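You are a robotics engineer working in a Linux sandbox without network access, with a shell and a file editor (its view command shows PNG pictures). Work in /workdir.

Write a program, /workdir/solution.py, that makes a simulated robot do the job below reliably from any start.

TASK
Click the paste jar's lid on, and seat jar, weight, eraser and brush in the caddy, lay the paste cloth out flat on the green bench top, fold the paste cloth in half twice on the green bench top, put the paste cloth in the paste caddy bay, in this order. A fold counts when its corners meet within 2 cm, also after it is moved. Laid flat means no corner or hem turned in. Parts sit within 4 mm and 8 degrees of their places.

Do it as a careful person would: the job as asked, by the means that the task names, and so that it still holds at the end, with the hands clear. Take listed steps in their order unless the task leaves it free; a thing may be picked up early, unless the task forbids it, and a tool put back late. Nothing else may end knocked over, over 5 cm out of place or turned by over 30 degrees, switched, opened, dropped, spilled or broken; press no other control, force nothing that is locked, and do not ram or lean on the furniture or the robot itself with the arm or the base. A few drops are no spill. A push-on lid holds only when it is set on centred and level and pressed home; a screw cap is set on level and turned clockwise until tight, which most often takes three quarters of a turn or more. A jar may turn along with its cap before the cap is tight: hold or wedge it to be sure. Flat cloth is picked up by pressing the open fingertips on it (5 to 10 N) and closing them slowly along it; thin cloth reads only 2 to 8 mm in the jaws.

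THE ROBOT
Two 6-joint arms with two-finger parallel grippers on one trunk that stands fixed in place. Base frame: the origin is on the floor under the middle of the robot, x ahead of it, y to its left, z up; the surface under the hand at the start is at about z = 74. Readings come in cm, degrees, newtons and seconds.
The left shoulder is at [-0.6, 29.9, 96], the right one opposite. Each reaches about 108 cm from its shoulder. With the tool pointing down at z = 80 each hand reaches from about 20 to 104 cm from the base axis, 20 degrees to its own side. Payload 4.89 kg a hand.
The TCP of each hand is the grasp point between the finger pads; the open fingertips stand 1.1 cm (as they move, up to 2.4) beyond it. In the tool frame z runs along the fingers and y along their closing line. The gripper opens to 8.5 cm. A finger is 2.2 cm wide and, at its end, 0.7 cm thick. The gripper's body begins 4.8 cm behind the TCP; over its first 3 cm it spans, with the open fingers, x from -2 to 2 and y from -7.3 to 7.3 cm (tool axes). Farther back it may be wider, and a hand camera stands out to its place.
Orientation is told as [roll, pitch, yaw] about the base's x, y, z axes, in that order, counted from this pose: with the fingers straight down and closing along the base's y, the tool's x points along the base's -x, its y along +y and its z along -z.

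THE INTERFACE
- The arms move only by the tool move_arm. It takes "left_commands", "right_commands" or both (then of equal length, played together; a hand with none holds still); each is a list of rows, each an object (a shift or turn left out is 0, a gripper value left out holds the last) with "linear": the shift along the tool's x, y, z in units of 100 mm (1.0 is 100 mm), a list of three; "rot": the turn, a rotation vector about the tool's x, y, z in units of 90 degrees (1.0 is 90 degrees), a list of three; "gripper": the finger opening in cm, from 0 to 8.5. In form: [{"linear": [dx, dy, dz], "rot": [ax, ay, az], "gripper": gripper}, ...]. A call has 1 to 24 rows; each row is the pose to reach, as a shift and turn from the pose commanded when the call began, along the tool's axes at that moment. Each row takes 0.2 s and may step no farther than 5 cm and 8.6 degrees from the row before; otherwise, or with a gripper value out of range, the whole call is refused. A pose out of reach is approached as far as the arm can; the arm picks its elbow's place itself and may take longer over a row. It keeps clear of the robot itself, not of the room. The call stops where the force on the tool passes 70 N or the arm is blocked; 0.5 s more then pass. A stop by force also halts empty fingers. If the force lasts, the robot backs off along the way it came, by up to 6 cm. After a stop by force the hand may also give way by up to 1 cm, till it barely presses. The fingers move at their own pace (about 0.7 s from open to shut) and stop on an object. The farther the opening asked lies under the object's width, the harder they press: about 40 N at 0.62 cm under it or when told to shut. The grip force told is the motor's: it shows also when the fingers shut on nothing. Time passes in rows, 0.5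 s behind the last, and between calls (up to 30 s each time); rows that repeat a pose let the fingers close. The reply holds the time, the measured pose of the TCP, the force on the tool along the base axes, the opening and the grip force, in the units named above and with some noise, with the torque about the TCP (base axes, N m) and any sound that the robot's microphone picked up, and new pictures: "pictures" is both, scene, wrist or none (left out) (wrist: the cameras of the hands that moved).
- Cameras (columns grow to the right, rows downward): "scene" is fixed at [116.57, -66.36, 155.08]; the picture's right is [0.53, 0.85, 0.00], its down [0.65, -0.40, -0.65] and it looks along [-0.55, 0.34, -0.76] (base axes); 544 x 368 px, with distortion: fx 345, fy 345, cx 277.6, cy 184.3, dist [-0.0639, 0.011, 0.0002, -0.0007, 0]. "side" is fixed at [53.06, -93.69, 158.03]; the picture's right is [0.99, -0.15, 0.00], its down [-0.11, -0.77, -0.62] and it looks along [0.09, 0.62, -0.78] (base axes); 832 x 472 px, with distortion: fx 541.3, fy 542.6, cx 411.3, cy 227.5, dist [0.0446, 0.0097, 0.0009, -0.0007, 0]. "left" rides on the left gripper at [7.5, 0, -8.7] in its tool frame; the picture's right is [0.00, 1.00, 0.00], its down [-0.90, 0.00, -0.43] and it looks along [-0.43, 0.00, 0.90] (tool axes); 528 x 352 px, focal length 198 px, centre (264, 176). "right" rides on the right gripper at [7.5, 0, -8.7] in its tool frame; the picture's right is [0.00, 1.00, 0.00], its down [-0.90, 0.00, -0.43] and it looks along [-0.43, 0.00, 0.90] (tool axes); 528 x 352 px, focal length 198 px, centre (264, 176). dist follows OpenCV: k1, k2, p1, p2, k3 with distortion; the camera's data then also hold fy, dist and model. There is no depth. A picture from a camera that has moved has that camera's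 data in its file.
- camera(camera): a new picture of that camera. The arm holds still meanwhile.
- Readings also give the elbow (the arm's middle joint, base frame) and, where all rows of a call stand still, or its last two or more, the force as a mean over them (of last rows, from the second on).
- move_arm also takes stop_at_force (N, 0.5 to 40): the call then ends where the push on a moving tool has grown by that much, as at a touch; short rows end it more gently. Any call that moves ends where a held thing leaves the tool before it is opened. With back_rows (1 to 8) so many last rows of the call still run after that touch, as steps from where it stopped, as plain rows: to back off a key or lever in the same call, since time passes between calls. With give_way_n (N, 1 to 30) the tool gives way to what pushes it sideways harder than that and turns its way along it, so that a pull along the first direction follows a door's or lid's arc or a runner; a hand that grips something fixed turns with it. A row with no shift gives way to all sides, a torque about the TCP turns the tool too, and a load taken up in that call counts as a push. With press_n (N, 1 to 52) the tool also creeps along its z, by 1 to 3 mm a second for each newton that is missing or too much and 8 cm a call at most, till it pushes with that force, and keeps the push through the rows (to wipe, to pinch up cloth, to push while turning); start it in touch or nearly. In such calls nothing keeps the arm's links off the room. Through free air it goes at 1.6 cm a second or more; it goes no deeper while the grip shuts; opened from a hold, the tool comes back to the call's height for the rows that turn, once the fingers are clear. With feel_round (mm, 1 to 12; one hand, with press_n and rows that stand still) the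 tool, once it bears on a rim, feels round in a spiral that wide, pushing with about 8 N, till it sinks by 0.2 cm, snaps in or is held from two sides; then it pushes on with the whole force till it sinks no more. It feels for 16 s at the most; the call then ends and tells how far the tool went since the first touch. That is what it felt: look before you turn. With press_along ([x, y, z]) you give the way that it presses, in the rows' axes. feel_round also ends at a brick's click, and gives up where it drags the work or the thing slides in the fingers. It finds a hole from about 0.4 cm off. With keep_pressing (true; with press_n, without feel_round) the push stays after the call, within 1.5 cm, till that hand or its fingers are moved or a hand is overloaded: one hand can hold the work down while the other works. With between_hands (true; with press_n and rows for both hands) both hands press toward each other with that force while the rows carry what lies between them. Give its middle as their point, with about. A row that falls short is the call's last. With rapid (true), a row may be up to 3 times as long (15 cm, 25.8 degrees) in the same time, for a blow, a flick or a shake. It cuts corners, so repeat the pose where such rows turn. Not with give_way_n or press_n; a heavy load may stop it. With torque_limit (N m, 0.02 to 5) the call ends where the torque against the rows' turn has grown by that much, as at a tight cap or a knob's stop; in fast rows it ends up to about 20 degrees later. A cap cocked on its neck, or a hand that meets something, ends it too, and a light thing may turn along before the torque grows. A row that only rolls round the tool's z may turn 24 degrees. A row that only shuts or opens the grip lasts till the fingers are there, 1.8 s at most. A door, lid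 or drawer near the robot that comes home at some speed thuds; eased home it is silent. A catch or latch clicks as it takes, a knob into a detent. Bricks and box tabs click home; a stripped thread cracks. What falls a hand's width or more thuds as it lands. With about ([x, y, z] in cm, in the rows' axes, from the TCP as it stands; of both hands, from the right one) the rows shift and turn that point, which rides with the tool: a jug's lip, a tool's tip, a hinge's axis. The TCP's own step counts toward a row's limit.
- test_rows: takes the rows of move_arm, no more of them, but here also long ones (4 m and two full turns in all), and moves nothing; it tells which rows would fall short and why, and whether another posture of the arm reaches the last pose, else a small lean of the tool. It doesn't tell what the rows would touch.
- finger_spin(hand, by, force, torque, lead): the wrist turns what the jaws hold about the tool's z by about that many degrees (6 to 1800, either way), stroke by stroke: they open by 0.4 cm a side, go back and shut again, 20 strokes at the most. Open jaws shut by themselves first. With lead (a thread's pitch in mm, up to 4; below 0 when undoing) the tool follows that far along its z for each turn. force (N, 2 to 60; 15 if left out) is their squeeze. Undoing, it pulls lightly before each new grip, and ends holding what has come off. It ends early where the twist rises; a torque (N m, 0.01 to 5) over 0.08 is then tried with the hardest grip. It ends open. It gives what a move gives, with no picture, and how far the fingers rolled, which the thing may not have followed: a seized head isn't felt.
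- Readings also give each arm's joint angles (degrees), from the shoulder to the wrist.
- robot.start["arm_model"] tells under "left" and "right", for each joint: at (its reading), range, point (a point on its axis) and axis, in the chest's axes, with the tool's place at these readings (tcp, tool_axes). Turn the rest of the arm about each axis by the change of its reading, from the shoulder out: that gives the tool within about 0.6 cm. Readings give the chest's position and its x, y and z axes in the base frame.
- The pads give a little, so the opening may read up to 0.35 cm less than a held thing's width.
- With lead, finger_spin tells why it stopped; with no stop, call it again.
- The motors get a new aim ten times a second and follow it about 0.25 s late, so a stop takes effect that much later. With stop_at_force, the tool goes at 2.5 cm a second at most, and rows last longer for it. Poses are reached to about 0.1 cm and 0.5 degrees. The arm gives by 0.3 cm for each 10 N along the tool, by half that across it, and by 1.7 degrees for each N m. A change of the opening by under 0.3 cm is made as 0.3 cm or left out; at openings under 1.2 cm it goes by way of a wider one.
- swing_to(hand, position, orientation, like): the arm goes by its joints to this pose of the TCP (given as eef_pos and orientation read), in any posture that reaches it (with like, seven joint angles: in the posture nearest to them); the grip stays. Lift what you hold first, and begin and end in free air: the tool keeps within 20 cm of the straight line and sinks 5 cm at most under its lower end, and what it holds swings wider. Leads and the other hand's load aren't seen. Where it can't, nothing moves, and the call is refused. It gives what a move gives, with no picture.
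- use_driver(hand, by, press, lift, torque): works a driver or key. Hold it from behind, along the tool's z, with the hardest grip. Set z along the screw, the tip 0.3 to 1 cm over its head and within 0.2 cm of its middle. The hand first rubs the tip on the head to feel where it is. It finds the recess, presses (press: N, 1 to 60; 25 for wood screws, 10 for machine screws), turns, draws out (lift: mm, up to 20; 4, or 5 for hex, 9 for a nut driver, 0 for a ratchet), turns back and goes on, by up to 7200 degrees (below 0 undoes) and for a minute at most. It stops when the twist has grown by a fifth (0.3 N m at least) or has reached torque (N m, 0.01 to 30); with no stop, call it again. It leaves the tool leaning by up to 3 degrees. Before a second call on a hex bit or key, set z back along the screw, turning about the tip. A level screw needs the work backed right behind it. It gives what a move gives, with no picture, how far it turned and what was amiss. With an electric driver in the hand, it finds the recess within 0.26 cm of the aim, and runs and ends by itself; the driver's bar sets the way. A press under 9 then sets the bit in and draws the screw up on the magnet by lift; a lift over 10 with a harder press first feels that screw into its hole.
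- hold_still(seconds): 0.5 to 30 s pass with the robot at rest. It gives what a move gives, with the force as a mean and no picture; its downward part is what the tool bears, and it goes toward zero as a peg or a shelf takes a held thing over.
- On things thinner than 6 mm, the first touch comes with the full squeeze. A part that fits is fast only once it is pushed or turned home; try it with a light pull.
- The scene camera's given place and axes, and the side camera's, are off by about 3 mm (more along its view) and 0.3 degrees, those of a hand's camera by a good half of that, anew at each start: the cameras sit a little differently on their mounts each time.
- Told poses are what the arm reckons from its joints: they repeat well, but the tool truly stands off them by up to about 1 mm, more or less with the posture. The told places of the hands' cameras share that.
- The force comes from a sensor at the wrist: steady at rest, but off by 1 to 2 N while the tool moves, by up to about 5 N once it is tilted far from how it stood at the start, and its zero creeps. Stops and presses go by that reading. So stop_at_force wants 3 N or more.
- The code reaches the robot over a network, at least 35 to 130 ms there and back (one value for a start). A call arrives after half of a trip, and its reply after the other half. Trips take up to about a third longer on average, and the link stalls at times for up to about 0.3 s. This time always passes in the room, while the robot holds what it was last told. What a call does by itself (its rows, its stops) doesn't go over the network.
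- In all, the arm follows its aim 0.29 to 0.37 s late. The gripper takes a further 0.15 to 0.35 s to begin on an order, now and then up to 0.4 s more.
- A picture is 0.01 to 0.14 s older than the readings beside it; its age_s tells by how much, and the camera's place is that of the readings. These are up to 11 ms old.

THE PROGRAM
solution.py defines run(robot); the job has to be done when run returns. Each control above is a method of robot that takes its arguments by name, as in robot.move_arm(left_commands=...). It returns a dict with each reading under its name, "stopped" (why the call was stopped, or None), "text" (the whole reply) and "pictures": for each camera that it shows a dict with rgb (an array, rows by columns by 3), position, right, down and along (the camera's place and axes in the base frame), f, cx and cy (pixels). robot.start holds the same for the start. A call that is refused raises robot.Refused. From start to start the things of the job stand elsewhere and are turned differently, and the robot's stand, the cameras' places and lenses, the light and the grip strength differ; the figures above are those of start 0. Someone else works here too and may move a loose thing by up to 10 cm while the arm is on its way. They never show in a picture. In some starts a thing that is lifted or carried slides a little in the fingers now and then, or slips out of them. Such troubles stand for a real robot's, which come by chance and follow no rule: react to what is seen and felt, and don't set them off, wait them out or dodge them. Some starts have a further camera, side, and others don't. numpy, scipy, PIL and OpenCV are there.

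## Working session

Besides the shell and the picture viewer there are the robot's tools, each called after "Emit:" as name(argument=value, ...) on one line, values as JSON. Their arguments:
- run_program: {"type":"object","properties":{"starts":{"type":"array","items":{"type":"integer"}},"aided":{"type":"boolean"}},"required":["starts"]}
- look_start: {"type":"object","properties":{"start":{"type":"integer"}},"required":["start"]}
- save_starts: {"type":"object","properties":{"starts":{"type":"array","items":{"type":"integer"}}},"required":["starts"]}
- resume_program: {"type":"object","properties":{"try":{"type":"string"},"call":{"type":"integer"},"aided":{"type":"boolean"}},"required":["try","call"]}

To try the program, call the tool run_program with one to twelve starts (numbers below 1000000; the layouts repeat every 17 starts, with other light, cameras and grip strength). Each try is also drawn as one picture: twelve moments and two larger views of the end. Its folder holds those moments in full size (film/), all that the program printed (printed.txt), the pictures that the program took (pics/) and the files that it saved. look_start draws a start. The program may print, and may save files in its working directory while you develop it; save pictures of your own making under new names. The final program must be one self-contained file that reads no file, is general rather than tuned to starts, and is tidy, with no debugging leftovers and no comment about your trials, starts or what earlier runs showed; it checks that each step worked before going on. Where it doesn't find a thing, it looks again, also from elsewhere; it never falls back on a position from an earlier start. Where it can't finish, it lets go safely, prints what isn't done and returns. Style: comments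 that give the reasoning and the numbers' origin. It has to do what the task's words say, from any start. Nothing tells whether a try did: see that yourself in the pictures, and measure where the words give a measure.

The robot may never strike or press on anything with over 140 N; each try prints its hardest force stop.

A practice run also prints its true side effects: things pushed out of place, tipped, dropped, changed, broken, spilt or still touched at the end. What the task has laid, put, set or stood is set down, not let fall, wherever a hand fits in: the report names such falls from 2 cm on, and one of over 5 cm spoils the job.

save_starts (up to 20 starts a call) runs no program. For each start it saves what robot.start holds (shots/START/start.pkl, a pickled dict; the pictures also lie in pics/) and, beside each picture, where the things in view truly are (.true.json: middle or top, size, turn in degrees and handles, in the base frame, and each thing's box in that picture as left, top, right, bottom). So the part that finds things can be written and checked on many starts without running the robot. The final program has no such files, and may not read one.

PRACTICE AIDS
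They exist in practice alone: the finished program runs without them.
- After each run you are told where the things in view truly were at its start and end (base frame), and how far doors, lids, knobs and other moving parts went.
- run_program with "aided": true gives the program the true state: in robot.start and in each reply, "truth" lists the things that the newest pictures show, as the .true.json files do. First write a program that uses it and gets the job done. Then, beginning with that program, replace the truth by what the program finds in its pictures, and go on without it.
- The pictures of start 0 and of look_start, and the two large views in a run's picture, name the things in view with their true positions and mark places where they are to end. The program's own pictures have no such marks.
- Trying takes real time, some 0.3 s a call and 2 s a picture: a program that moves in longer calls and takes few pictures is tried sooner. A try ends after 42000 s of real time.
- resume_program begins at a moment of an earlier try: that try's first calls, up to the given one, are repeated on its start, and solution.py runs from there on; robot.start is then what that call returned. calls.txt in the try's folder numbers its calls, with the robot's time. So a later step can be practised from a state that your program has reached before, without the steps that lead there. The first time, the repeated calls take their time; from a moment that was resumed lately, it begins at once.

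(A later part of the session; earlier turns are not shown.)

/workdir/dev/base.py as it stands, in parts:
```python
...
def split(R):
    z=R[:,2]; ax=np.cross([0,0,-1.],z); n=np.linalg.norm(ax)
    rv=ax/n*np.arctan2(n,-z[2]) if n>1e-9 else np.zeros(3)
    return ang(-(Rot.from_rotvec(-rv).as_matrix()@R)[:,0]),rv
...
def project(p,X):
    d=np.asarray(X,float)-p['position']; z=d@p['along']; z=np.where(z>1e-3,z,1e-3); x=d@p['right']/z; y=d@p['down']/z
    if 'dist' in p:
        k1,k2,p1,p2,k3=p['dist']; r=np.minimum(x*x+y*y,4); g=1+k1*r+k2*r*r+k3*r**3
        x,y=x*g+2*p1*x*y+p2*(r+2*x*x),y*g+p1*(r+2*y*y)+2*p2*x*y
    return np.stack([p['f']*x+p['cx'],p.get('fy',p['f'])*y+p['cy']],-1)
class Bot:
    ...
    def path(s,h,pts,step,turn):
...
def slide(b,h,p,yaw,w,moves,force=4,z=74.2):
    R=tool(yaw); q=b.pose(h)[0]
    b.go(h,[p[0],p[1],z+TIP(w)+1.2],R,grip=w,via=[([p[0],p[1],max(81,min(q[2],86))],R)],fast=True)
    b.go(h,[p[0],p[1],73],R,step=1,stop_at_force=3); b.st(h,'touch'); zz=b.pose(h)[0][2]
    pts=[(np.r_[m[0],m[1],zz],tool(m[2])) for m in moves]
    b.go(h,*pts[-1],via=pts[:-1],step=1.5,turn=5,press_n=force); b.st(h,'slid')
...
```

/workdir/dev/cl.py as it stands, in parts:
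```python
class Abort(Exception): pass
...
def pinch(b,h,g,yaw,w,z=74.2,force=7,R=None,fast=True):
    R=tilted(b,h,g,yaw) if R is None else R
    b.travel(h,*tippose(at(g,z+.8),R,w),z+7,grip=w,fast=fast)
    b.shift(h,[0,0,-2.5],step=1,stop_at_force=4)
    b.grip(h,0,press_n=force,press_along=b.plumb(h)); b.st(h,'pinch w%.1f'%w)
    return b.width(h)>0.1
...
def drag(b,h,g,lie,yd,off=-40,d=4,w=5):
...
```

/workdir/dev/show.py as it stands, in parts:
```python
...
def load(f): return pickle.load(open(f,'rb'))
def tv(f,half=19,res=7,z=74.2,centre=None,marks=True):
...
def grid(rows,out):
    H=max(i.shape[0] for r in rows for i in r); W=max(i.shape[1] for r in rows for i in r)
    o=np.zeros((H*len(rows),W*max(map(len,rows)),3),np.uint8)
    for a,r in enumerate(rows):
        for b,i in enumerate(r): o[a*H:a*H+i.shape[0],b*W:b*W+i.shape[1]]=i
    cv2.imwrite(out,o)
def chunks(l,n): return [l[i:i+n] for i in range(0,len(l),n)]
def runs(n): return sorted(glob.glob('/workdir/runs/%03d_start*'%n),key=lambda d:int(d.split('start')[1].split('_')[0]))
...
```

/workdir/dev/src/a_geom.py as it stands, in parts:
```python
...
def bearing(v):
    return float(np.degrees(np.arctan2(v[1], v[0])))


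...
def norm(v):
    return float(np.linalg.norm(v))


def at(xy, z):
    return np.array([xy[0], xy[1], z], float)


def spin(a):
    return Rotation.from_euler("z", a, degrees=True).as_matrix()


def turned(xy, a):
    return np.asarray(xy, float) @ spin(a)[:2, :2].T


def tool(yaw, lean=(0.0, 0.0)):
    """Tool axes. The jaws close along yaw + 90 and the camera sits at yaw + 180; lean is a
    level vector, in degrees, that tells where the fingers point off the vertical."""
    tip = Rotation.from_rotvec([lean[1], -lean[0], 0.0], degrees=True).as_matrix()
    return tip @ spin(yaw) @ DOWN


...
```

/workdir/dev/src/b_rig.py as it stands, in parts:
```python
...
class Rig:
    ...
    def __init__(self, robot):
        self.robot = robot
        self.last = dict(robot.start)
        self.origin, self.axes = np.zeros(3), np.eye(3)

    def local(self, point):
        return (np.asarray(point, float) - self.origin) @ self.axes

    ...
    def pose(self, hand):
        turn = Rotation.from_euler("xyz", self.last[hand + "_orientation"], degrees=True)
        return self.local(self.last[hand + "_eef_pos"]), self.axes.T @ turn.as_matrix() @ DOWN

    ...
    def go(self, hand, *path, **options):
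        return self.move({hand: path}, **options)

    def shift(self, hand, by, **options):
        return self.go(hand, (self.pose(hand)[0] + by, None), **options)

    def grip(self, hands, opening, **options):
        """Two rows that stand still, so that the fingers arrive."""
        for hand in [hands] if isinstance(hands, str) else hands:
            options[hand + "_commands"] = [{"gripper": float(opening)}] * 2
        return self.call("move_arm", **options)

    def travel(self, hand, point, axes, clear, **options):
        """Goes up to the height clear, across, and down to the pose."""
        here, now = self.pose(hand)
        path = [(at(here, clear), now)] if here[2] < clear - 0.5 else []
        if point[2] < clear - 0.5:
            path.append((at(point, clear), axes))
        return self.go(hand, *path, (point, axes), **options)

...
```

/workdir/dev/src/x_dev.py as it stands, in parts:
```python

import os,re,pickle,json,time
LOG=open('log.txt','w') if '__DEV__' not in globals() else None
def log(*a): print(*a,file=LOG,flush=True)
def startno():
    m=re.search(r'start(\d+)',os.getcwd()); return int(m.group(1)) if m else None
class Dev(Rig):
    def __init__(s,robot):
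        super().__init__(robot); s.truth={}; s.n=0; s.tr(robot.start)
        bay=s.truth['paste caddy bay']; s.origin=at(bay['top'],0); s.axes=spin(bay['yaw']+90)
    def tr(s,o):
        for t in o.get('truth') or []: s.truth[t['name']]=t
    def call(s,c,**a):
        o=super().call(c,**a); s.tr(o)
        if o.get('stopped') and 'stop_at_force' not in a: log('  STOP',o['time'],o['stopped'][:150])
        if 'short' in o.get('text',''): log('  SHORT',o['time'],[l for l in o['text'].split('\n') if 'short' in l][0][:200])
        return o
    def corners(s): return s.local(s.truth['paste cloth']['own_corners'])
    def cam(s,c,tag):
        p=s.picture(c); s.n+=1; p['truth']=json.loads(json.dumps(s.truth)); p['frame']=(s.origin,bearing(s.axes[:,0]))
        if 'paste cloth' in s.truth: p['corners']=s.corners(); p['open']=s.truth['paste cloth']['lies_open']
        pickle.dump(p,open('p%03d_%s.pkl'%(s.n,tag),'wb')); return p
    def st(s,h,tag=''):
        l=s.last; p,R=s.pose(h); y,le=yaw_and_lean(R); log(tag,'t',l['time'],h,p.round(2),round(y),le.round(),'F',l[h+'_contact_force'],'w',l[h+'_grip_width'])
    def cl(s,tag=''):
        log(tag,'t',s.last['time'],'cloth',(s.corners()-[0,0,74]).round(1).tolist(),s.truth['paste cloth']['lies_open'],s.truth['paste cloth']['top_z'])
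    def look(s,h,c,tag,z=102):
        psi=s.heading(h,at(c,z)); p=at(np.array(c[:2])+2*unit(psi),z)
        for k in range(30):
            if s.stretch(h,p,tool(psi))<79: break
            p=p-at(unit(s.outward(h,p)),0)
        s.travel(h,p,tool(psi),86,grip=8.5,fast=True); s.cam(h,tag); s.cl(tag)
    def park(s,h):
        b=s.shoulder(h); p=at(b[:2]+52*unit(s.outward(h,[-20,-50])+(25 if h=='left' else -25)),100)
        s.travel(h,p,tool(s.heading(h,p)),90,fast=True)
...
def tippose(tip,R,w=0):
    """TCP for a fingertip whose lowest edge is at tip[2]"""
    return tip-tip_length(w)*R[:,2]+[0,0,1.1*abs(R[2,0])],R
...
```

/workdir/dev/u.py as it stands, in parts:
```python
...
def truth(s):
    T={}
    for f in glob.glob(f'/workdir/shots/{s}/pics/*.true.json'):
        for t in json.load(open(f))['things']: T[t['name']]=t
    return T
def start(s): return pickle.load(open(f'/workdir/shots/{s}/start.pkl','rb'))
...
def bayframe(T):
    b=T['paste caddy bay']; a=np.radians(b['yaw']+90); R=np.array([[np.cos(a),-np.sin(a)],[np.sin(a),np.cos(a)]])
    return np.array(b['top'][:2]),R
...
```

```bash
cd /workdir && for s in 8 11 12 2; do echo "== $s"; sed -n '/^laid/,$p' runs/011_start$s/log.txt | cut -c1-200; done; for s in 13 9 3 10; do echo "== $s"; sed -n '/^pinch/,$p' runs/011_start$s/log.txt | cut -c1-200; done; grep -h -E "^(press48|SET lid)" runs/011_start*/log.txt
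```

```text
== 8
laid t 156.8 cloth [[-17.1, -20.9, 0.1], [-6.4, -37.8, 4.0], [-21.9, -52.6, 0.2], [-35.1, -35.4, -3.6]] 0.85 78.0
shoved t 164.0 cloth [[-4.8, -26.6, 0.1], [-8.8, -48.0, 4.0], [-31.4, -47.9, 0.3], [-28.8, -22.7, 0.1]] 0.92 78.0
pinch w4.4 t 176.4 left [-27.93 -25.99  76.57] -9 [ 0. -0.] F [-0.9, -0.9, 6.8] w 0.29
pinch w4.4 t 188.2 right [ -6.13 -29.88  76.58] -9 [-0.  0.] F [-0.6, -0.1, 7.1] w 0.44
relaid t 212.1 cloth [[-4.8, -23.1, 0.1], [-4.6, -46.6, 0.1], [-29.8, -47.1, 0.3], [-30.2, -22.0, 0.1]] 0.97 75.4
pinch w4.4 t 224.6 left [-29.12 -25.19  76.58] -2 [ 0. -0.] F [-0.6, 0.1, 6.8] w 0.29
pinch w4.4 t 234.2 right [ -6.36 -25.03  76.55] -2 [0. 0.] F [-1.3, 0.2, 9.1] w 0.25
hang t 236.9 cloth [[-5.1, -20.2, 20.3], [-4.6, -20.7, 1.0], [-29.7, -19.0, 0.9], [-29.8, -20.4, 20.2]] 0.14 97.3
half t 240.0 cloth [[-5.0, -34.9, 6.7], [-4.3, -21.3, 0.1], [-29.5, -23.0, 0.1], [-30.0, -34.9, 6.7]] 0.59 83.7
end t 242.7 cloth [[-4.2, -23.3, 0.3], [-4.4, -20.2, 0.1], [-29.5, -22.0, 0.1], [-28.9, -25.1, 0.3]] 0.49 77.0
fold1 t 254.6 cloth [[-4.3, -21.3, 0.5], [-4.5, -20.0, 0.1], [-29.5, -22.0, 0.1], [-28.8, -22.6, 0.3]] 0.51 76.0
FOLD1 [ 0.6 -0.6  0.2] [ 0.1 -1.3  0.4]
pinch w5.6 t 264.3 left [-25.25 -22.42  76.81] -86 [  2. -26.] F [-0.3, 0.0, 7.3] w 0.32
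pinch w5.6 t 277.5 right [-24.56 -33.57  76.79] 94 [-2. 26.] F [0.1, 0.4, 9.1] w 0.4
hang t 280.1 cloth [[-28.3, -27.3, 3.9], [-29.7, -26.6, 1.6], [-29.6, -23.5, 17.4], [-30.3, -24.0, 19.4]] 0.11 97.3
half t 283.3 cloth [[-24.4, -26.2, 0.1], [-28.1, -28.6, 0.7], [-15.3, -24.0, 4.0], [-16.1, -24.3, 6.0]] 0.21 83.9
end t 285.6 cloth [[-24.3, -25.9, 0.1], [-28.3, -27.7, 1.0], [-19.7, -27.6, 1.8], [-22.7, -29.1, 0.7]] 0.18 78.9
fold2 t 297.9 cloth [[-26.5, -26.2, 0.1], [-30.5, -29.1, 0.9], [-20.6, -27.4, 1.2], [-24.6, -29.6, 1.4]] 0.21 78.5
FOLD2 10.0 [[-1.0, 1.8, 0.1], [-4.9, -1.0, 0.9], [4.9, 0.6, 1.2], [1.0, -1.5, 1.4]]
pinch w5.5 t 304.2 right [-22.53 -30.97  77.  ] 45 [0. 0.] F [-0.6, 0.8, 11.0] w 0.72
carried t 305.9 cloth [[-25.8, -25.0, 16.4], [-28.5, -31.5, 11.4], [-19.7, -28.5, 18.9], [-23.5, -31.7, 17.4]] 0.16 94.9
bay t 315.9 cloth [[-6.6, 7.6, 0.9], [-8.3, 0.8, 1.5], [0.1, 6.1, 3.3], [-4.0, 2.7, 3.0]] 0.19 79.4
BAY 0 10.1
== 11
laid t 177.2 cloth [[-15.0, -43.6, 0.1], [-2.0, -63.6, 3.0], [-22.4, -74.5, 0.3], [-34.9, -57.8, -1.1]] 0.91 77.1
shoved t 184.6 cloth [[-3.7, -51.6, 0.1], [-6.4, -76.2, 0.6], [-30.6, -73.0, 0.4], [-27.3, -48.1, 0.1]] 0.96 75.3
pinch w4.4 t 195.0 left [-26.52 -51.41  76.56] -8 [0. 0.] F [0.1, 0.2, 7.4] w 0.25
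pinch w4.4 t 207.2 right [ -5.41 -54.5   76.62] -9 [0. 0.] F [1.1, -0.2, 7.2] w 0.29
relaid t 227.8 cloth [[-4.6, -48.6, 0.1], [-4.7, -71.9, 1.0], [-29.7, -72.6, 0.3], [-30.0, -47.7, 0.1]] 0.97 75.4
pinch w4.4 t 241.2 left [-28.9  -50.9   76.55] -2 [0. 0.] F [1.0, 1.0, 5.7] w 0.29
pinch w4.4 t 250.2 right [ -6.22 -50.63  76.6 ] -2 [0. 0.] F [1.8, -0.5, 8.1] w 0.25
hang t 253.8 cloth [[-4.7, -45.7, 20.6], [-4.9, -47.2, 1.6], [-29.5, -46.5, 0.9], [-29.9, -45.8, 20.1]] 0.11 97.6
half t 257.8 cloth [[-5.1, -60.4, 6.6], [-4.8, -47.7, 0.1], [-30.1, -48.4, 0.1], [-29.9, -60.3, 6.8]] 0.59 83.9
end t 261.3 cloth [[-4.7, -49.7, 0.3], [-4.8, -47.8, 0.1], [-30.0, -48.5, 0.1], [-29.8, -50.5, 0.3]] 0.44 76.9
fold1 t 273.4 cloth [[-4.9, -47.8, 0.7], [-4.9, -47.4, 0.1], [-30.0, -48.2, 0.1], [-29.7, -48.2, 0.7]] 0.47 75.8
FOLD1 [0.3 0.  0.6] [ 0.  -0.4  0.6]
pinch w4.8 t 285.6 left [-26.35 -48.31  76.85] -89 [  1. -26.] F [-0.7, 1.1, 8.7] w 0.36
pinch w4.8 t 299.1 right [-26.2  -59.82  76.69] 91 [-0. 26.] F [-3.2, -2.1, 8.7] w 0.0
pinch w5.3 t 305.3 right [-25.86 -59.78  76.68] 91 [-0. 26.] F [-2.8, -1.4, 9.7] w 0.0
  STOP 311.5 stopped in row 1 (right hand): the held thing left the tool; the commanded pose is now the measured one
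pinch w5.8 t 311.5 right [-25.47 -59.62  76.69] 91 [-1. 26.] F [-1.7, 0.5, -0.8] w 0.0
ABORT corner pinch
== 12
laid t 154.3 cloth [[-15.8, -20.9, 0.1], [-4.3, -38.1, 4.0], [-22.2, -52.3, 0.4], [-35.3, -34.0, -2.6]] 0.87 78.0
shoved t 161.8 cloth [[-27.2, -23.5, 0.1], [-2.9, -27.1, 0.1], [-9.4, -51.1, 0.1], [-32.2, -47.7, 0.1]] 0.93 75.8
  SHORT 166.7 left hand out of reach, approached as far as the arm can: row 12 (row 12: the arm would meet the other arm; short by 1.9 cm and 1.0 degrees)
  SHORT 167.6 left hand out of reach, approached as far as the arm can: row 1 (row 1: the arm would meet the other arm; short by 0.6 cm and 0.0 degrees)
pinch w4.8 t 169.5 left [-34.44 -39.89  82.75] -6 [11. -2.] F [1.1, 0.2, 0.5] w 0.0
  SHORT 171.1 left hand out of reach, approached as far as the arm can: row 1 (row 1: the arm would meet the other arm; short by 3.4 cm and 0.0 degrees)
  SHORT 172.7 left hand out of reach, approached as far as the arm can: row 1 (row 1: the arm would meet the other arm; short by 2.9 cm and 1.0 degrees)
  SHORT 173.7 left hand out of reach, approached as far as the arm can: row 1 (row 1: the arm would meet the other arm; short by 0.8 cm and 0.0 degrees)
  SHORT 175.6 left hand out of reach, approached as far as the arm can: row 2 (row 2: the arm would meet the robot's body; short by 0.0 cm and 0.0 degrees)
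pinch w5.3 t 175.6 left [-34.44 -39.88  82.62] -6 [11. -2.] F [0.9, 0.6, 0.7] w 0.0
  SHORT 177.2 left hand out of reach, approached as far as the arm can: row 1 (row 1: the arm would meet the other arm; short by 3.3 cm and 0.0 degrees)
  SHORT 178.8 left hand out of reach, approached as far as the arm can: row 1 (row 1: the arm would meet the other arm; short by 2.9 cm and 1.0 degrees)
  SHORT 179.7 left hand out of reach, approached as far as the arm can: row 1 (row 1: the arm would meet the other arm; short by 0.8 cm and 0.0 degrees)
  SHORT 181.4 left hand out of reach, approached as far as the arm can: row 2 (row 2: the arm would meet the robot's body; short by 0.0 cm and 0.0 degrees)
pinch w5.8 t 181.4 left [-34.43 -39.9   82.53] -6 [11. -2.] F [1.3, 0.4, 0.5] w 0.0
  SHORT 183.0 left hand out of reach, approached as far as the arm can: row 1 (row 1: the arm would meet the other arm; short by 3.2 cm and 0.0 degrees)
ABORT corner pinch
== 2
laid t 153.2 cloth [[-18.6, -49.3, 0.6], [-11.3, -61.1, 0.6], [-19.0, -77.9, 0.4], [-34.6, -58.6, 0.2]] 0.75 77.3
shoved t 161.6 cloth [[-28.1, -53.4, 0.6], [-14.1, -56.4, 0.6], [-6.6, -73.3, 0.4], [-31.8, -71.7, 0.4]] 0.75 77.3
pinch w4.4 t 170.6 left [-30.23 -68.57  76.64] -4 [0. 0.] F [0.9, -0.6, 8.5] w 0.24
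  SHORT 173.3 right hand out of reach, approached as far as the arm can: row 1 (row 1: the arm would meet the other arm; short by 2.8 cm and 1.0 degrees)
pinch w4.4 t 176.7 right [-31.03 -80.25  96.34] -13 [-0.  0.] F [0.2, 0.2, 0.2] w 0.0
  SHORT 178.2 right hand out of reach, approached as far as the arm can: row 4 (row 4: the arm would meet the other arm; short by 4.0 cm and 0.0 degrees)
  SHORT 179.8 right hand out of reach, approached as far as the arm can: row 1 (row 1: the arm would meet the other arm; short by 3.9 cm and 2.0 degrees)
pinch w4.9 t 183.4 right [-20.89 -75.9   86.16] -13 [-0.  0.] F [0.3, 0.2, -0.2] w 0.0
  SHORT 184.9 right hand out of reach, approached as far as the arm can: row 1 (row 1: the arm would meet the other arm; short by 3.4 cm and 0.0 degrees)
  SHORT 186.5 right hand out of reach, approached as far as the arm can: row 1 (row 1: the arm would meet the other arm; short by 3.6 cm and 2.0 degrees)
  SHORT 187.7 right hand out of reach, approached as far as the arm can: row 2 (row 2: the arm would meet the other arm; short by 0.9 cm and 0.0 degrees)
  SHORT 189.6 right hand out of reach, approached as far as the arm can: row 2 (row 2: the arm would meet the robot's body; short by 0.0 cm and 0.0 degrees)
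pinch w5.4 t 189.6 right [-20.51 -75.67  85.05] -13 [-0.  0.] F [0.6, -0.1, 0.4] w 0.0
  SHORT 191.1 right hand out of reach, approached as far as the arm can: row 1 (row 1: the arm would meet the other arm; short by 3.7 cm and 0.0 degrees)
ABORT corner pinch
== 13
pinch w5.0 t 144.0 right [  6.9  -40.69  77.01] 142 [0. 0.] F [-1.1, 0.8, 7.0] w 0.25
laid t 160.4 cloth [[-21.5, -25.3, 0.3], [-10.4, -39.0, 2.1], [-20.2, -53.2, 0.3], [-34.9, -35.8, -3.3]] 0.76 77.2
shoved t 168.5 cloth [[-2.5, -26.2, 0.5], [-6.8, -45.3, 3.4], [-25.6, -49.8, 0.2], [-23.8, -24.5, 0.1]] 0.83 77.4
ABORT no hem
== 9
pinch w5.0 t 142.9 right [  7.83 -41.01  76.86] 142 [ 0. -0.] F [0.2, -0.6, 7.1] w 0.32
laid t 159.4 cloth [[-23.5, -23.3, 0.7], [-8.9, -38.9, 0.4], [-20.7, -53.1, 0.3], [-34.8, -35.4, -4.6]] 0.83 76.1
shoved t 167.1 cloth [[-15.1, -23.1, 1.2], [-8.1, -43.0, 0.4], [-25.2, -49.4, 0.3], [-24.1, -24.1, 0.1]] 0.7 77.0
ABORT no hem
== 3
pinch w5.0 t 120.3 left [ -1.68 -40.79  77.06] -38 [ 3. -3.] F [-0.2, -0.8, 9.1] w 0.23
laid t 138.2 cloth [[-20.3, -49.8, 0.3], [-10.9, -59.4, 0.2], [-25.4, -63.9, 0.2], [-35.1, -60.7, -0.9]] 0.62 77.4
shoved t 145.8 cloth [[-22.6, -50.8, 0.3], [-9.5, -53.4, 0.2], [-18.7, -65.5, 0.2], [-28.3, -68.9, 0.1]] 0.62 77.2
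ABORT no hem
== 10
pinch w5.0 t 134.4 left [ -1.98 -40.89  76.95] -38 [ 0. -0.] F [1.5, -0.8, 7.1] w 0.29
laid t 152.8 cloth [[-23.9, -47.2, 0.7], [-9.8, -63.8, 0.2], [-21.7, -77.5, 0.4], [-34.1, -59.0, -5.7]] 0.82 75.9
shoved t 161.0 cloth [[-7.7, -50.5, 0.7], [-8.1, -72.4, 0.2], [-26.2, -74.7, 0.4], [-25.0, -49.5, 0.1]] 0.84 75.9
ABORT no hem
press48 -1.12 [0.7, -1.5, 35.2] ['heard: snap']
SET lid [-0.07 -0.07  0.7 ] [78.1, 79.3] 0 21
press48 0.85 [-9.5, 4.1, 49.7] []
SET lid [ -9.  -12.4  -3.4] [74.0, 75.2] 0 147
press48 0.86 [-6.8, 0.3, 48.7] []
SET lid [ 5.7 -4.1 -3.4] [74.0, 75.2] 0 80
press48 -1.47 [-1.3, -0.3, 33.1] ['heard: snap']
SET lid [ 0.2 -0.2  0.7] [78.1, 79.3] 0 16
press48 -2.23 [-0.4, 3.9, 24.9] ['heard: snap']
SET lid [ 0.07 -0.21  0.7 ] [78.1, 79.3] 0 23
press48 -2.38 [0.5, -3.1, 26.5] ['heard: snap']
SET lid [-0.07 -0.07  0.7 ] [78.1, 79.3] 0 129
press48 -1.71 [0.2, -1.1, 31.5] ['heard: snap']
SET lid [ 0.  -0.1  0.7] [78.1, 79.3] 0 128
press48 -2.01 [-0.6, -2.5, 31.3] []
SET lid [0.  0.1 0.7] [78.1, 79.3] 0 12
press48 -3.33 [-1.0, -3.5, 22.4] ['heard: snap']
SET lid [-0.07 -0.07  0.7 ] [78.1, 79.3] 0 51
press48 0.86 [-7.4, -2.0, 47.8] []
SET lid [-10.68 -19.59  -3.4 ] [74.0, 75.2] 0 66
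press48 -3.41 [-2.8, 1.2, 25.6] ['heard: snap']
SET lid [ 0.14 -0.    0.7 ] [78.1, 79.3] 0 73
press48 -2.67 [1.6, -2.8, 24.8] ['heard: snap']
SET lid [-0.14 -0.14  0.7 ] [78.1, 79.3] 0 72
```

```bash
cd /workdir && cat dev/show.py dev/u.py; ls runs/011_start8 | tr '\n' ' '
```

```text
import sys,glob,pickle,os,numpy as np,cv2
sys.path.insert(0,'/workdir/dev')
from u import *
def load(f): return pickle.load(open(f,'rb'))
def tv(f,half=19,res=7,z=74.2,centre=None,marks=True):
    p=load(f); c=p['corners'].mean(0) if centre is None else centre
    xr=(c[0]-half,c[0]+half); yr=(c[1]-half,c[1]+half)
    im=topview(p,np.zeros(2),np.eye(2),xr,yr,z,res,grid=0)
    if marks and 'corners' in p:
        for i,q in enumerate(p['corners']):
            q=p['position']+(q-p['position'])*(z-p['position'][2])/(q[2]-p['position'][2])
            pt=(int((yr[1]-q[1])*res),int((xr[1]-q[0])*res)); cv2.circle(im,pt,2,(0,0,255),-1); cv2.putText(im,str(i),(pt[0]+3,pt[1]),0,.35,(0,0,255),1)
    lab=os.path.basename(os.path.dirname(f)).split('start')[1]+' '+os.path.basename(f)[5:-4]+' %s'%p.get('open','')
    cv2.putText(im,lab,(3,12),0,.4,(0,0,0),3); cv2.putText(im,lab,(3,12),0,.4,(255,255,255),1)
    return im
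def grid(rows,out):
    H=max(i.shape[0] for r in rows for i in r); W=max(i.shape[1] for r in rows for i in r)
    o=np.zeros((H*len(rows),W*max(map(len,rows)),3),np.uint8)
    for a,r in enumerate(rows):
        for b,i in enumerate(r): o[a*H:a*H+i.shape[0],b*W:b*W+i.shape[1]]=i
    cv2.imwrite(out,o)
def chunks(l,n): return [l[i:i+n] for i in range(0,len(l),n)]
def runs(n): return sorted(glob.glob('/workdir/runs/%03d_start*'%n),key=lambda d:int(d.split('start')[1].split('_')[0]))
def strip(n,tags,out='/workdir/dev/m1.png',half=18,res=5,only=None,cols=None,last=True):
    rows=[]
    for d in runs(n):
        if only and int(d.split('start')[1]) not in only: continue
        fs=[f for f in sorted(glob.glob(d+'/p*.pkl')) if any(f.endswith('_%s.pkl'%t) for t in tags)]
        if fs: rows.append([tv(f,half=half,res=res) for f in fs][:cols])
    grid(rows,out)
import json,glob,pickle,numpy as np,cv2
def truth(s):
    T={}
    for f in glob.glob(f'/workdir/shots/{s}/pics/*.true.json'):
        for t in json.load(open(f))['things']: T[t['name']]=t
    return T
def start(s): return pickle.load(open(f'/workdir/shots/{s}/start.pkl','rb'))
def loadpic(path):
    p=json.load(open(path[:-4]+'.json')); p={k:(np.array(v) if isinstance(v,list) else v) for k,v in p.items()}
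    p['rgb']=cv2.imread(path)[:,:,::-1].copy(); return p
def project(p,X):
    d=np.asarray(X,float)-p['position']; z=d@p['along']; z=np.where(z>1e-3,z,1e-3); x=d@p['right']/z; y=d@p['down']/z
    if 'dist' in p:
        k1,k2,p1,p2,k3=p['dist']; r=np.minimum(x*x+y*y,4); g=1+k1*r+k2*r*r+k3*r**3
        x,y=x*g+2*p1*x*y+p2*(r+2*x*x),y*g+p1*(r+2*y*y)+2*p2*x*y
    return np.stack([p['f']*x+p['cx'],p.get('fy',p['f'])*y+p['cy']],-1)
def bayframe(T):
    b=T['paste caddy bay']; a=np.radians(b['yaw']+90); R=np.array([[np.cos(a),-np.sin(a)],[np.sin(a),np.cos(a)]])
    return np.array(b['top'][:2]),R
def topview(p,o,R,xr,yr,z,res,grid=10):
    xs=np.arange(xr[1],xr[0],-1/res); ys=np.arange(yr[1],yr[0],-1/res)
    X,Y=np.meshgrid(xs,ys,indexing='ij'); P=np.stack([X,Y],-1)@R.T+o
    uv=project(p,np.concatenate([P,np.full(X.shape+(1,),z)],-1)).astype(np.float32)
    im=cv2.remap(p['rgb'][:,:,::-1].copy(),uv[...,0]-.5,uv[...,1]-.5,cv2.INTER_CUBIC)
    if grid:
        for x in np.arange(np.ceil(xr[0]/grid)*grid,xr[1],grid):
            r=int(round((xr[1]-x)*res)); cv2.putText(im,'%g'%x,(0,r),0,.4,(0,0,255),1)
            for y in np.arange(np.ceil(yr[0]/grid)*grid,yr[1],grid):
                c=int(round((yr[1]-y)*res)); cv2.drawMarker(im,(c,r),(0,0,255),cv2.MARKER_CROSS,5)
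        for y in np.arange(np.ceil(yr[0]/grid)*grid,yr[1],grid):
            c=int(round((yr[1]-y)*res)); cv2.putText(im,'%g'%y,(c,12),0,.4,(0,0,255),1)
    return im
calls.txt film film.png log.txt p001_strip.pkl p002_strip.pkl p003_caddy.pkl p004_caddy.pkl p005_caddy.pkl p006_over_lid.pkl p007_held_lid.pkl p008_set_lid.pkl p009_over_jar.pkl p010_held_jar.pkl p011_set_jar.pkl p012_over_weight.pkl p013_held_weight.pkl p014_set_weight.pkl p015_over_eraser.pkl p016_held_eraser.pkl p017_set_eraser.pkl p018_over_brush.pkl p019_held_brush.pkl p020_set_brush.pkl p021_seated.pkl p022_tray.pkl p023_tray2.pkl p024_laid.pkl p025_shoved.pkl p026_pinched.pkl p027_pinched.pkl p028_relaid.pkl p029_pinched.pkl p030_pinched.pkl p031_f1half.pkl p032_f1half.pkl p033_f1end.pkl p034_fold1.pkl p035_pinched.pkl p036_pinched.pkl p037_f2half.pkl p038_f2half.pkl p039_f2end.pkl p040_fold2.pkl p041_carried.pkl p042_bay.pkl pics printed.txt solution.py 
```

```bash
cd /workdir/dev && python -c "
from show import *
ims=[]
for d in runs(11):
    for t in ('laid','shoved'):
        f=glob.glob(d+'/p*_%s.pkl'%t)
        ims+=[tv(f[0],half=20,res=5)]
grid(chunks(ims,8),'m1.png')
ims=[tv(f,half=20,res=6) for s in (8,11) for f in sorted(glob.glob('/workdir/runs/011_start%d/p*.pkl'%s)) if any(k in f for k in ('relaid','fold','bay','abort'))]
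grid(chunks(ims,4),'m2.png')
"
```

```text
(no output)
```

View /workdir/dev/m1.png

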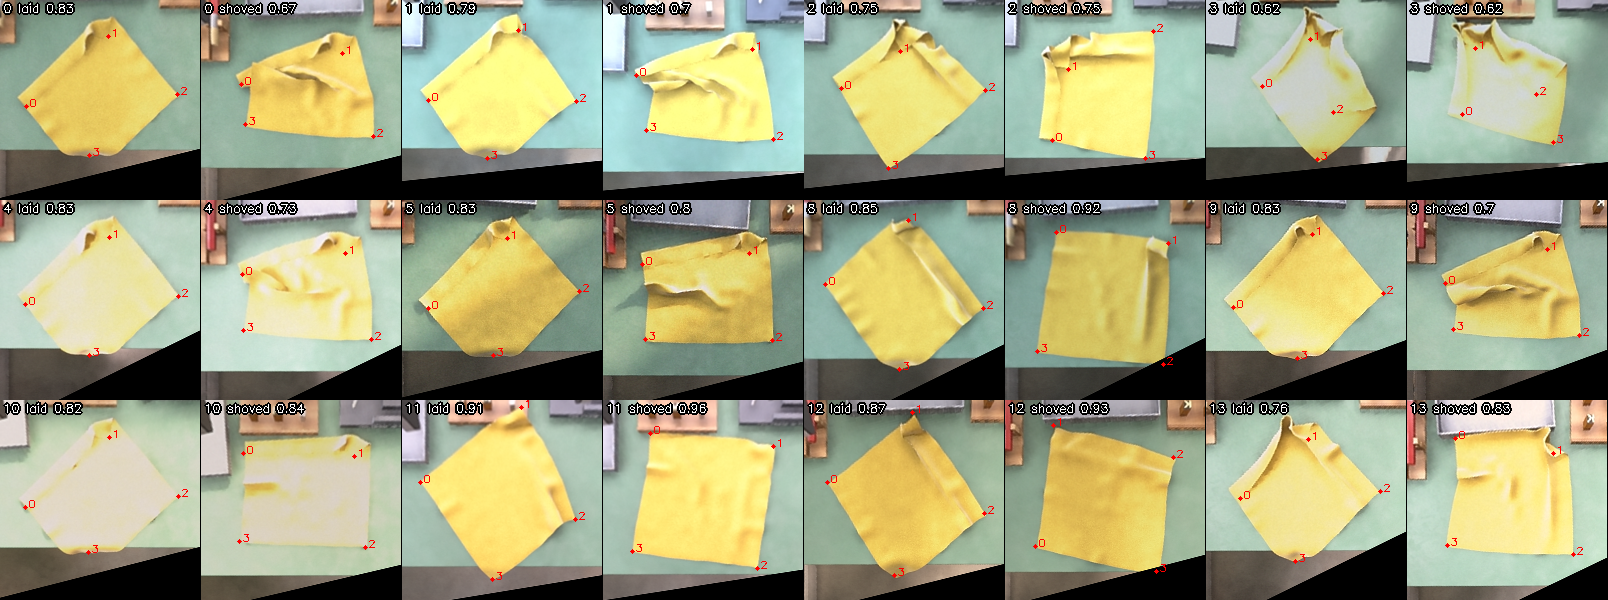

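View /workdir/dev/m2.png

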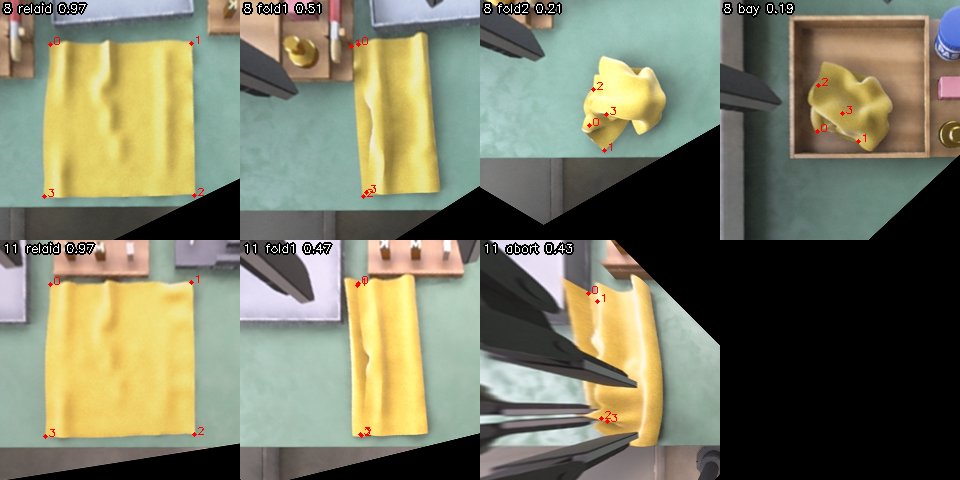

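```bash
cd /workdir
sed -n '148,160p' runs/011_start11/calls.txt | cut -c1-150; grep -n camera runs/011_start8/calls.txt | sed -n '30,36p' | cut -c1-100; which gcc g++ cc clang; python -c "import mujoco" ; python -c "import numba"; cat mk.sh; cat dev/fake.py
```

```text
148 273.5 s camera
149 275.8 s move_arm
150 281.0 s move_arm
151 282.4 s move_arm
152 285.6 s move_arm
153 286.5 s move_arm
154 286.6 s camera
155 291.7 s move_arm
156 293.2 s move_arm
157 299.1 s move_arm
158 300.6 s move_arm
159 300.7 s camera
160 302.0 s move_arm
137:137 235.1 s camera
140:140 240.0 s camera
141:141 240.1 s camera
143:143 242.7 s camera
151:151 254.6 s camera
157:157 266.0 s camera
162:162 278.4 s camera
#!/bin/bash
cd /workdir; cat "$@" > solution.py; python3 -m py_compile solution.py
"""kinematic stand-in for the robot, to catch crashes and reach faults before a real run"""
import sys,numpy as np,copy; sys.path.insert(0,'/workdir/dev')
import u
from scipy.spatial.transform import Rotation as Rot
D=np.diag([-1.,1,-1])
class Fake:
    def __init__(s,n):
        s.start=u.start(n); T=u.truth(n)
        if 'drip tray' not in T: o,R=u.bayframe(T); T['drip tray']={'name':'drip tray','centre':list(o+R@[0,-35])+[75],'yaw':T['paste caddy bay']['yaw']}
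        s.start['truth']=list(T.values()); s.o=dict(s.start); s.hook=None
    def move_arm(s,**k):
        for h in('left','right'):
            rows=k.get(h+'_commands')
            if not rows: continue
            p=np.array(s.o[h+'_eef_pos']); R=Rot.from_euler('xyz',s.o[h+'_orientation'],degrees=True).as_matrix()@D
            r=rows[-1]; f=.4 if 'stop_at_force' in k and np.linalg.norm(r.get('linear',[0]))>.2 else 1
            s.o[h+'_eef_pos']=p+R@np.array(r.get('linear',[0,0,0]))*10*f
            s.o[h+'_orientation']=Rot.from_matrix(R@Rot.from_rotvec(np.array(r.get('rot',[0,0,0]))*np.pi/2).as_matrix()@D).as_euler('xyz',degrees=True)
            if 'gripper' in r: s.o[h+'_grip_width']=max(r['gripper'],.3)
            s.o['time']+=.2*len(rows)+.5
            if s.hook: s.hook(h)
        return dict(s.o)
    def camera(s,camera): return dict(s.o)which: no gcc in (/usr/local/sbin:/usr/local/bin:/usr/sbin:/usr/bin:/sbin:/bin)
which: no g++ in (/usr/local/sbin:/usr/local/bin:/usr/sbin:/usr/bin:/sbin:/bin)
which: no cc in (/usr/local/sbin:/usr/local/bin:/usr/sbin:/usr/bin:/sbin:/bin)
which: no clang in (/usr/local/sbin:/usr/local/bin:/usr/sbin:/usr/bin:/sbin:/bin)
Traceback (most recent call last):
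  File "<string>", line 1, in <module>
    import numba
ModuleNotFoundError: No module named 'numba'
```

```bash
cd /workdir && python - <<'E'
import re
s=open('dev/src/x_dev.py').read()
s=s.replace("""        super().__init__(robot); s.truth={}; s.n=0; s.tr(robot.start)
""","""        super().__init__(robot); s.truth={}; s.n=0; s.first=robot.start
        if robot.start['time']>1:
            s.first=pickle.load(open('/workdir/shots/%d/start.pkl'%(startno()%17),'rb'))
            for f in glob.glob('/workdir/shots/%d/pics/*.true.json'%(startno()%17)): s.tr({'truth':json.load(open(f))['things']})
        s.tr(robot.start)
""").replace("import os,re,","import glob,os,re,").replace("class Dev(Rig):","""def runno(): return int(re.search(r'runs/(\\d+)',os.getcwd()).group(1))
class Dev(Rig):
    def shoulder(s,hand): return s.local(s.first["chest position"]+np.array(s.first["arm_model"][hand]["point"][0])@s.first["chest axes"])""")
open('dev/src/x_dev.py','w').write(s)
E
cat > dev/e6.py <<'E'
X=np.array([1.,0]); Y=np.array([0,1.])
def report(b,tag):
    C=b.corners(); c=C[:,:2].mean(0); log(tag,round(max(norm(p[:2]-q[:2]) for p in C for q in C),1),(C-at(c,74)).round(1).tolist(),b.truth['paste cloth']['lies_open'])
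def watch(b):
    b.travel('left',np.array([-19,-27,88.]),tool(-90,[0,-35]),92,grip=8.5,fast=True)
def middle(b,w=6,dy=0,force=9,tilt=45,extra=1):
    h='right'; C=b.corners()[:,:2]; u=C[[0,1]].mean(0)-C[[2,3]].mean(0); u/=norm(u); m=C.mean(0)+(6-dy)*turned(u,-90); yaw=bearing(u)+90
    if not pinch(b,h,m,yaw,w,74.4,force,R=tool(yaw),fast=False): raise Abort('miss')
    L=12.5-w/2; P=lambda s,z,t=0:tippose(at(m+s*u,74.2+z),tool(yaw,t*u))
    b.go(h,P(0,5),step=2); b.cam('left','a'); b.cl()
    b.go(h,P(3,L+extra),step=2); b.cam('left','b'); b.cl()
    b.go(h,P(1,L-.5,tilt*.2),P(-2,L-3,tilt*.5),P(-6,3,tilt),P(-7.5,1.3,tilt),step=1.5); b.cam('left','c'); b.cl()
    b.grip(h,2.5); p,R=b.pose(h); b.go(h,(p-5*R[:,2],None),step=1.5); b.look(h,m-3*u,'fold2',z=88); report(b,'FOLD2')
def job(b,k):
    b.cam('right','first'); watch(b)
    [lambda:middle(b),lambda:middle(b,8.4,dy=1),lambda:middle(b,6,dy=3)][k]()
def run(robot):
    b=Dev(robot); t0=time.time()
    try: job(b,runno()-12)
    except Abort as e: log('ABORT',e); b.cam('right','abort')
    except Exception:
        import traceback; log(traceback.format_exc())
    print(time.time()-t0)
E
./mk.sh dev/src/a_geom.py dev/src/b_rig.py dev/src/x_dev.py dev/cl.py dev/e6.py
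```

```text
(no output)
```

Emit:
resume_program(try="011_start11", call=148, aided=true)

```text
start 11: the program ran to its end; ended at 295 s after 15 calls; force stops 0; side effects: none; picture: runs/012_start11/film.png
truly, at the start (base frame, cm): paste jar middle [78.1, 46.5, 76.4], turned 8.0 degrees; brass weight middle [77.4, 13.6, 76.1], turned -84.0 degrees; eraser middle [78.0, 54.3, 75.4], turned 62.0 degrees; paste brush middle [72.6, 29.0, 74.6], turned 178.0 degrees; jar lid middle [79.2, 28.6, 74.6], turned -168.0 degrees; paste cloth middle [97.9, 9.7, 75.9], its own corners [[92.8, 16.7, 74.5], [91.2, 1.0, 74.5], [97.6, 1.7, 77.3], [104.6, 14.0, 74.1]], 37% lying open; green bench top top [103.0, -4.0, 74.0], turned -90.0 degrees; paste caddy bay top [95.0, 45.1, 74.8], turned -90.0 degrees; second right window handle middle [68.6, 72.8, 117.7], turned to 0.0 degrees (shut 0.0, open 90.0)
truly, at the end (base frame, cm): paste jar middle [102.2, 30.3, 77.2], turned -18.0 degrees; brass weight middle [88.1, 31.2, 76.9], turned -83.0 degrees; eraser middle [95.0, 30.8, 76.2], turned 87.0 degrees; paste brush middle [94.8, 25.5, 76.8], turned 88.0 degrees; jar lid middle [102.2, 30.3, 79.5], turned 173.0 degrees; paste cloth middle [73.9, -7.1, 75.3], its own corners [[77.9, -0.8, 75.9], [82.6, -1.7, 74.1], [74.2, -2.8, 74.1], [75.1, -3.9, 74.1]], 28% lying open; green bench top top [103.0, -4.0, 74.0], turned -90.0 degrees; paste caddy bay top [96.0, 44.6, 74.8], turned -93.0 degrees; letter k block middle [94.7, -7.2, 76.0], turned -90.0 degrees; letter m block middle [94.7, -12.0, 76.0], turned -90.0 degrees; type spacer middle [94.7, -16.8, 75.8], turned -90.0 degrees; drip tray middle [93.7, 11.2, 74.9], turned -90.0 degrees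; letter o block middle [99.5, -7.2, 76.0], turned -90.0 degrees; letter r block middle [99.5, -12.0, 76.0], turned -90.0 degrees; type board middle [99.5, -12.0, 74.6], turned -90.0 degrees; letter e block middle [99.5, -16.8, 76.0], turned -90.0 degrees
truly, parts that move: second right window handle turns from 0 (shut) to 90 (open) degrees: 0 at the start, 0 to 0 on the way, 0 at the end
176.49188613891602
```

```bash
cd /workdir && cat runs/012_start11/log.txt | cut -c1-200 && cat >> dev/show.py <<'E'
def seq(ns,out='/workdir/dev/m1.png',tags='abcdef',top=('fold2','bay','abort')):
    rows=[]
    for d in sum([runs(n) for n in ns],[]):
        r=[]
        for f in sorted(glob.glob(d+'/p*.pkl')):
            t=f.split('_')[-1][:-4]
            if t in top: r.append(tv(f,half=13,res=10))
            elif t in list(tags):
                p=load(f); c=project(p,p['corners'].mean(0)+[0,0,2]).astype(int); c=np.clip(c,[100,87],[428,265]); im=p['rgb'][:,:,::-1].copy()
                r.append(cv2.resize(im[c[1]-87:c[1]+87,c[0]-100:c[0]+100],(300,260),interpolation=cv2.INTER_CUBIC))
        if r: rows.append(r)
    grid(rows,out)
E
cd dev && python -c "
from show import *
seq([12])"
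```

```text
pinch w6.0 t 283.7 right [-15.36 -54.26  76.64] 95 [-0. -0.] F [-0.9, -0.3, 9.3] w 0.32
 t 285.0 cloth [[-7.6, -48.2, 0.9], [-4.7, -48.1, 0.1], [-26.0, -47.1, 0.1], [-24.6, -50.0, 0.3]] 0.37 82.6
 t 286.6 cloth [[-12.3, -45.5, 3.0], [-9.3, -47.3, 0.1], [-18.5, -49.2, 0.1], [-17.3, -49.6, 1.8]] 0.16 88.0
 t 289.7 cloth [[-15.8, -46.1, 2.0], [-10.9, -46.8, 0.1], [-19.2, -48.6, 0.1], [-18.3, -49.5, 0.1]] 0.27 77.6
fold2 t 295.0 cloth [[-15.7, -46.3, 1.9], [-11.0, -46.9, 0.1], [-19.3, -48.5, 0.1], [-18.3, -49.5, 0.1]] 0.28 77.6
FOLD2 8.5 [[0.4, 1.5, 1.9], [5.1, 0.9, 0.1], [-3.2, -0.7, 0.1], [-2.3, -1.7, 0.1]] 0.28
```

View /workdir/dev/m1.png

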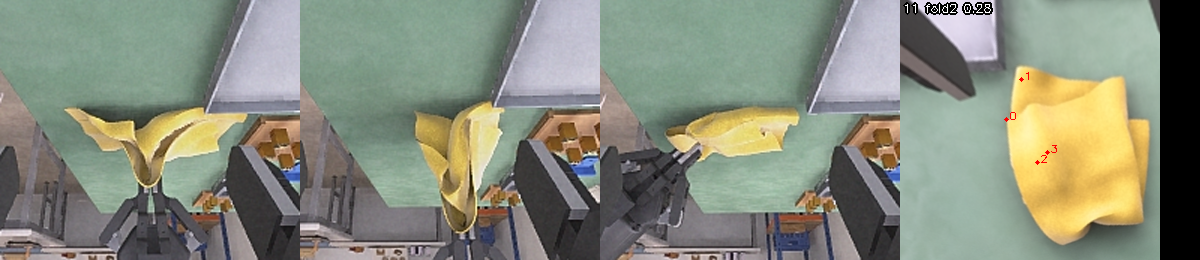

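```bash
cd /workdir
python - <<'E'
s=open('dev/src/x_dev.py').read()
s=s.replace("bay=s.truth['paste caddy bay']; s.origin=at(bay['top'],0); s.axes=spin(bay['yaw']+90)","t=s.truth['green bench top']; s.axes=spin(t['yaw']+90); s.origin=at(t['top'],0)-s.axes@[8,-49.1,0]")
open('dev/src/x_dev.py','w').write(s)
s=open('dev/e6.py').read()
s=s.replace("b.travel('left',np.array([-19,-27,88.]),tool(-90,[0,-35]),92,grip=8.5,fast=True)","b.travel('left',np.array([-19,-30,85.]),tool(-90,[0,-35]),92,grip=8.5,fast=True)")
s=s.replace("def job(b,k):","""def slide(b,h,m,by,force=4,yaw=90):
    b.travel(h,at(m,77.2),tool(yaw),82,grip=8.5); b.shift(h,[0,0,-3],step=1,stop_at_force=3)
    b.shift(h,at(by,0),step=1,press_n=force); b.shift(h,[0,0,6]); b.cam('left','a'); b.cl('slid')
def edge(b,dy=2,theta=60,over=3.0,peak=8,end=0):
    h='right'; C=b.corners()[:,:2]; m=C.mean(0)-6*Y; slide(b,h,m,[-31-over-C[[2,3],0].mean(),0])
    y=b.corners()[[2,3],1].mean()-dy; R=lambda t:tool(90,t*X); T=lambda x,z,t,y=y:(np.array([x,y,74+z])-2.4*R(t)[:,2],R(t))
    p,r=T(-31.4,.3,theta); b.travel(h,p-5*r[:,2],r,86,grip=6); b.go(h,(p,r),step=1.5,stop_at_force=6); b.cam('left','b'); b.grip(h,0); b.st(h,'edge')
    far=b.corners()[[0,1]].mean(0); g=over-.4; mid=far[0]-12.5
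    b.go(h,T(-30.5,3,theta*.7),T(mid-3,peak-1,theta*.2),T(mid,peak,0),step=1.5); b.cam('left','c'); b.cl()
    b.go(h,T(mid+4,peak-2,end/2),T(mid+6.5,4,end),step=1.5); b.cam('left','d'); b.cl()
    far=b.corners()[[0,1]].mean(0); b.go(h,T(far[0]-g+.5,1.6,end,far[1]-dy),step=1); b.cam('left','e'); b.cl()
    b.grip(h,3); p,r=b.pose(h); b.go(h,(p+[1.5,0,1],None),(p+[2,0,7],None),step=1.5); b.park('left'); b.look(h,far[:2]-[6,6],'fold2',z=88); report(b,'FOLD2')
def job(b,k):""").replace("[lambda:middle(b),lambda:middle(b,8.4,dy=1),lambda:middle(b,6,dy=3)][k]()","[None,lambda:edge(b,2.5),lambda:edge(b,6)][k]()")
open('dev/e6.py','w').write(s)
s=open('dev/show.py').read()
s=s.replace("cv2.resize(im[c[1]-87:c[1]+87,c[0]-100:c[0]+100],(300,260)","cv2.resize(im[c[1]-87:c[1]+87,c[0]-100:c[0]+100][::-1,::-1],(299,260)")
open('dev/show.py','w').write(s)
E
python - <<'E'
import sys; sys.path.insert(0,'/workdir/dev')
from u import *
for s in (0,1,4,11):
    T=truth(s); o,R=bayframe(T); print((np.array(T['green bench top']['top'][:2])-o)@R, T['green bench top'])
E
./mk.sh dev/src/a_geom.py dev/src/b_rig.py dev/src/x_dev.py dev/cl.py dev/e6.py
```

```text
[  7.99030663 -49.14392129] {'name': 'green bench top', 'top': [59.4, -79.2, 74.0], 'size': [142.0, 78.0], 'yaw': -135.0}
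[  8.  -49.1] {'name': 'green bench top', 'top': [98.0, -9.0, 74.0], 'size': [142.0, 78.0], 'yaw': -90.0}
[  8.06101731 -49.07321061] {'name': 'green bench top', 'top': [66.5, -72.1, 74.0], 'size': [142.0, 78.0], 'yaw': -135.0}
[  8.  -49.1] {'name': 'green bench top', 'top': [103.0, -4.0, 74.0], 'size': [142.0, 78.0], 'yaw': -90.0}
```

Emit:
resume_program(try="011_start11", call=148, aided=true)

```text
start 11: the program ran to its end; ended at 306 s after 22 calls; force stops 0; side effects: none; picture: runs/013_start11/film.png
truly, at the start (base frame, cm): paste jar middle [78.1, 46.5, 76.4], turned 8.0 degrees; brass weight middle [77.4, 13.6, 76.1], turned -84.0 degrees; eraser middle [78.0, 54.3, 75.4], turned 62.0 degrees; paste brush middle [72.6, 29.0, 74.6], turned 178.0 degrees; jar lid middle [79.2, 28.6, 74.6], turned -168.0 degrees; paste cloth middle [97.9, 9.7, 75.9], its own corners [[92.8, 16.7, 74.5], [91.2, 1.0, 74.5], [97.6, 1.7, 77.3], [104.6, 14.0, 74.1]], 37% lying open; green bench top top [103.0, -4.0, 74.0], turned -90.0 degrees; paste caddy bay top [95.0, 45.1, 74.8], turned -90.0 degrees; second right window handle middle [68.6, 72.8, 117.7], turned to 0.0 degrees (shut 0.0, open 90.0)
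truly, at the end (base frame, cm): paste jar middle [102.2, 30.3, 77.2], turned -18.0 degrees; brass weight middle [88.1, 31.2, 76.9], turned -83.0 degrees; eraser middle [95.0, 30.8, 76.2], turned 87.0 degrees; paste brush middle [94.8, 25.5, 76.8], turned 88.0 degrees; jar lid middle [102.2, 30.3, 79.5], turned 173.0 degrees; paste cloth middle [81.2, -6.1, 74.9], its own corners [[87.3, -2.4, 74.8], [86.9, -1.8, 74.1], [85.8, -1.1, 77.6], [86.7, -2.1, 74.8]], 26% lying open; green bench top top [103.0, -4.0, 74.0], turned -90.0 degrees; paste caddy bay top [96.0, 44.6, 74.8], turned -93.0 degrees; letter k block middle [94.7, -7.2, 76.0], turned -90.0 degrees; letter m block middle [94.7, -12.0, 76.0], turned -90.0 degrees; type spacer middle [94.7, -16.8, 75.8], turned -90.0 degrees; letter o block middle [99.5, -7.2, 76.0], turned -90.0 degrees; letter r block middle [99.5, -12.0, 76.0], turned -90.0 degrees; type board middle [99.5, -12.0, 74.6], turned -90.0 degrees; letter e block middle [99.5, -16.8, 76.0], turned -90.0 degrees; drip tray middle [93.7, 11.2, 74.9], turned -90.0 degrees
truly, parts that move: second right window handle turns from 0 (shut) to 90 (open) degrees: 0 at the start, 0 to 0 on the way, 0 at the end
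191.0264117717743
```

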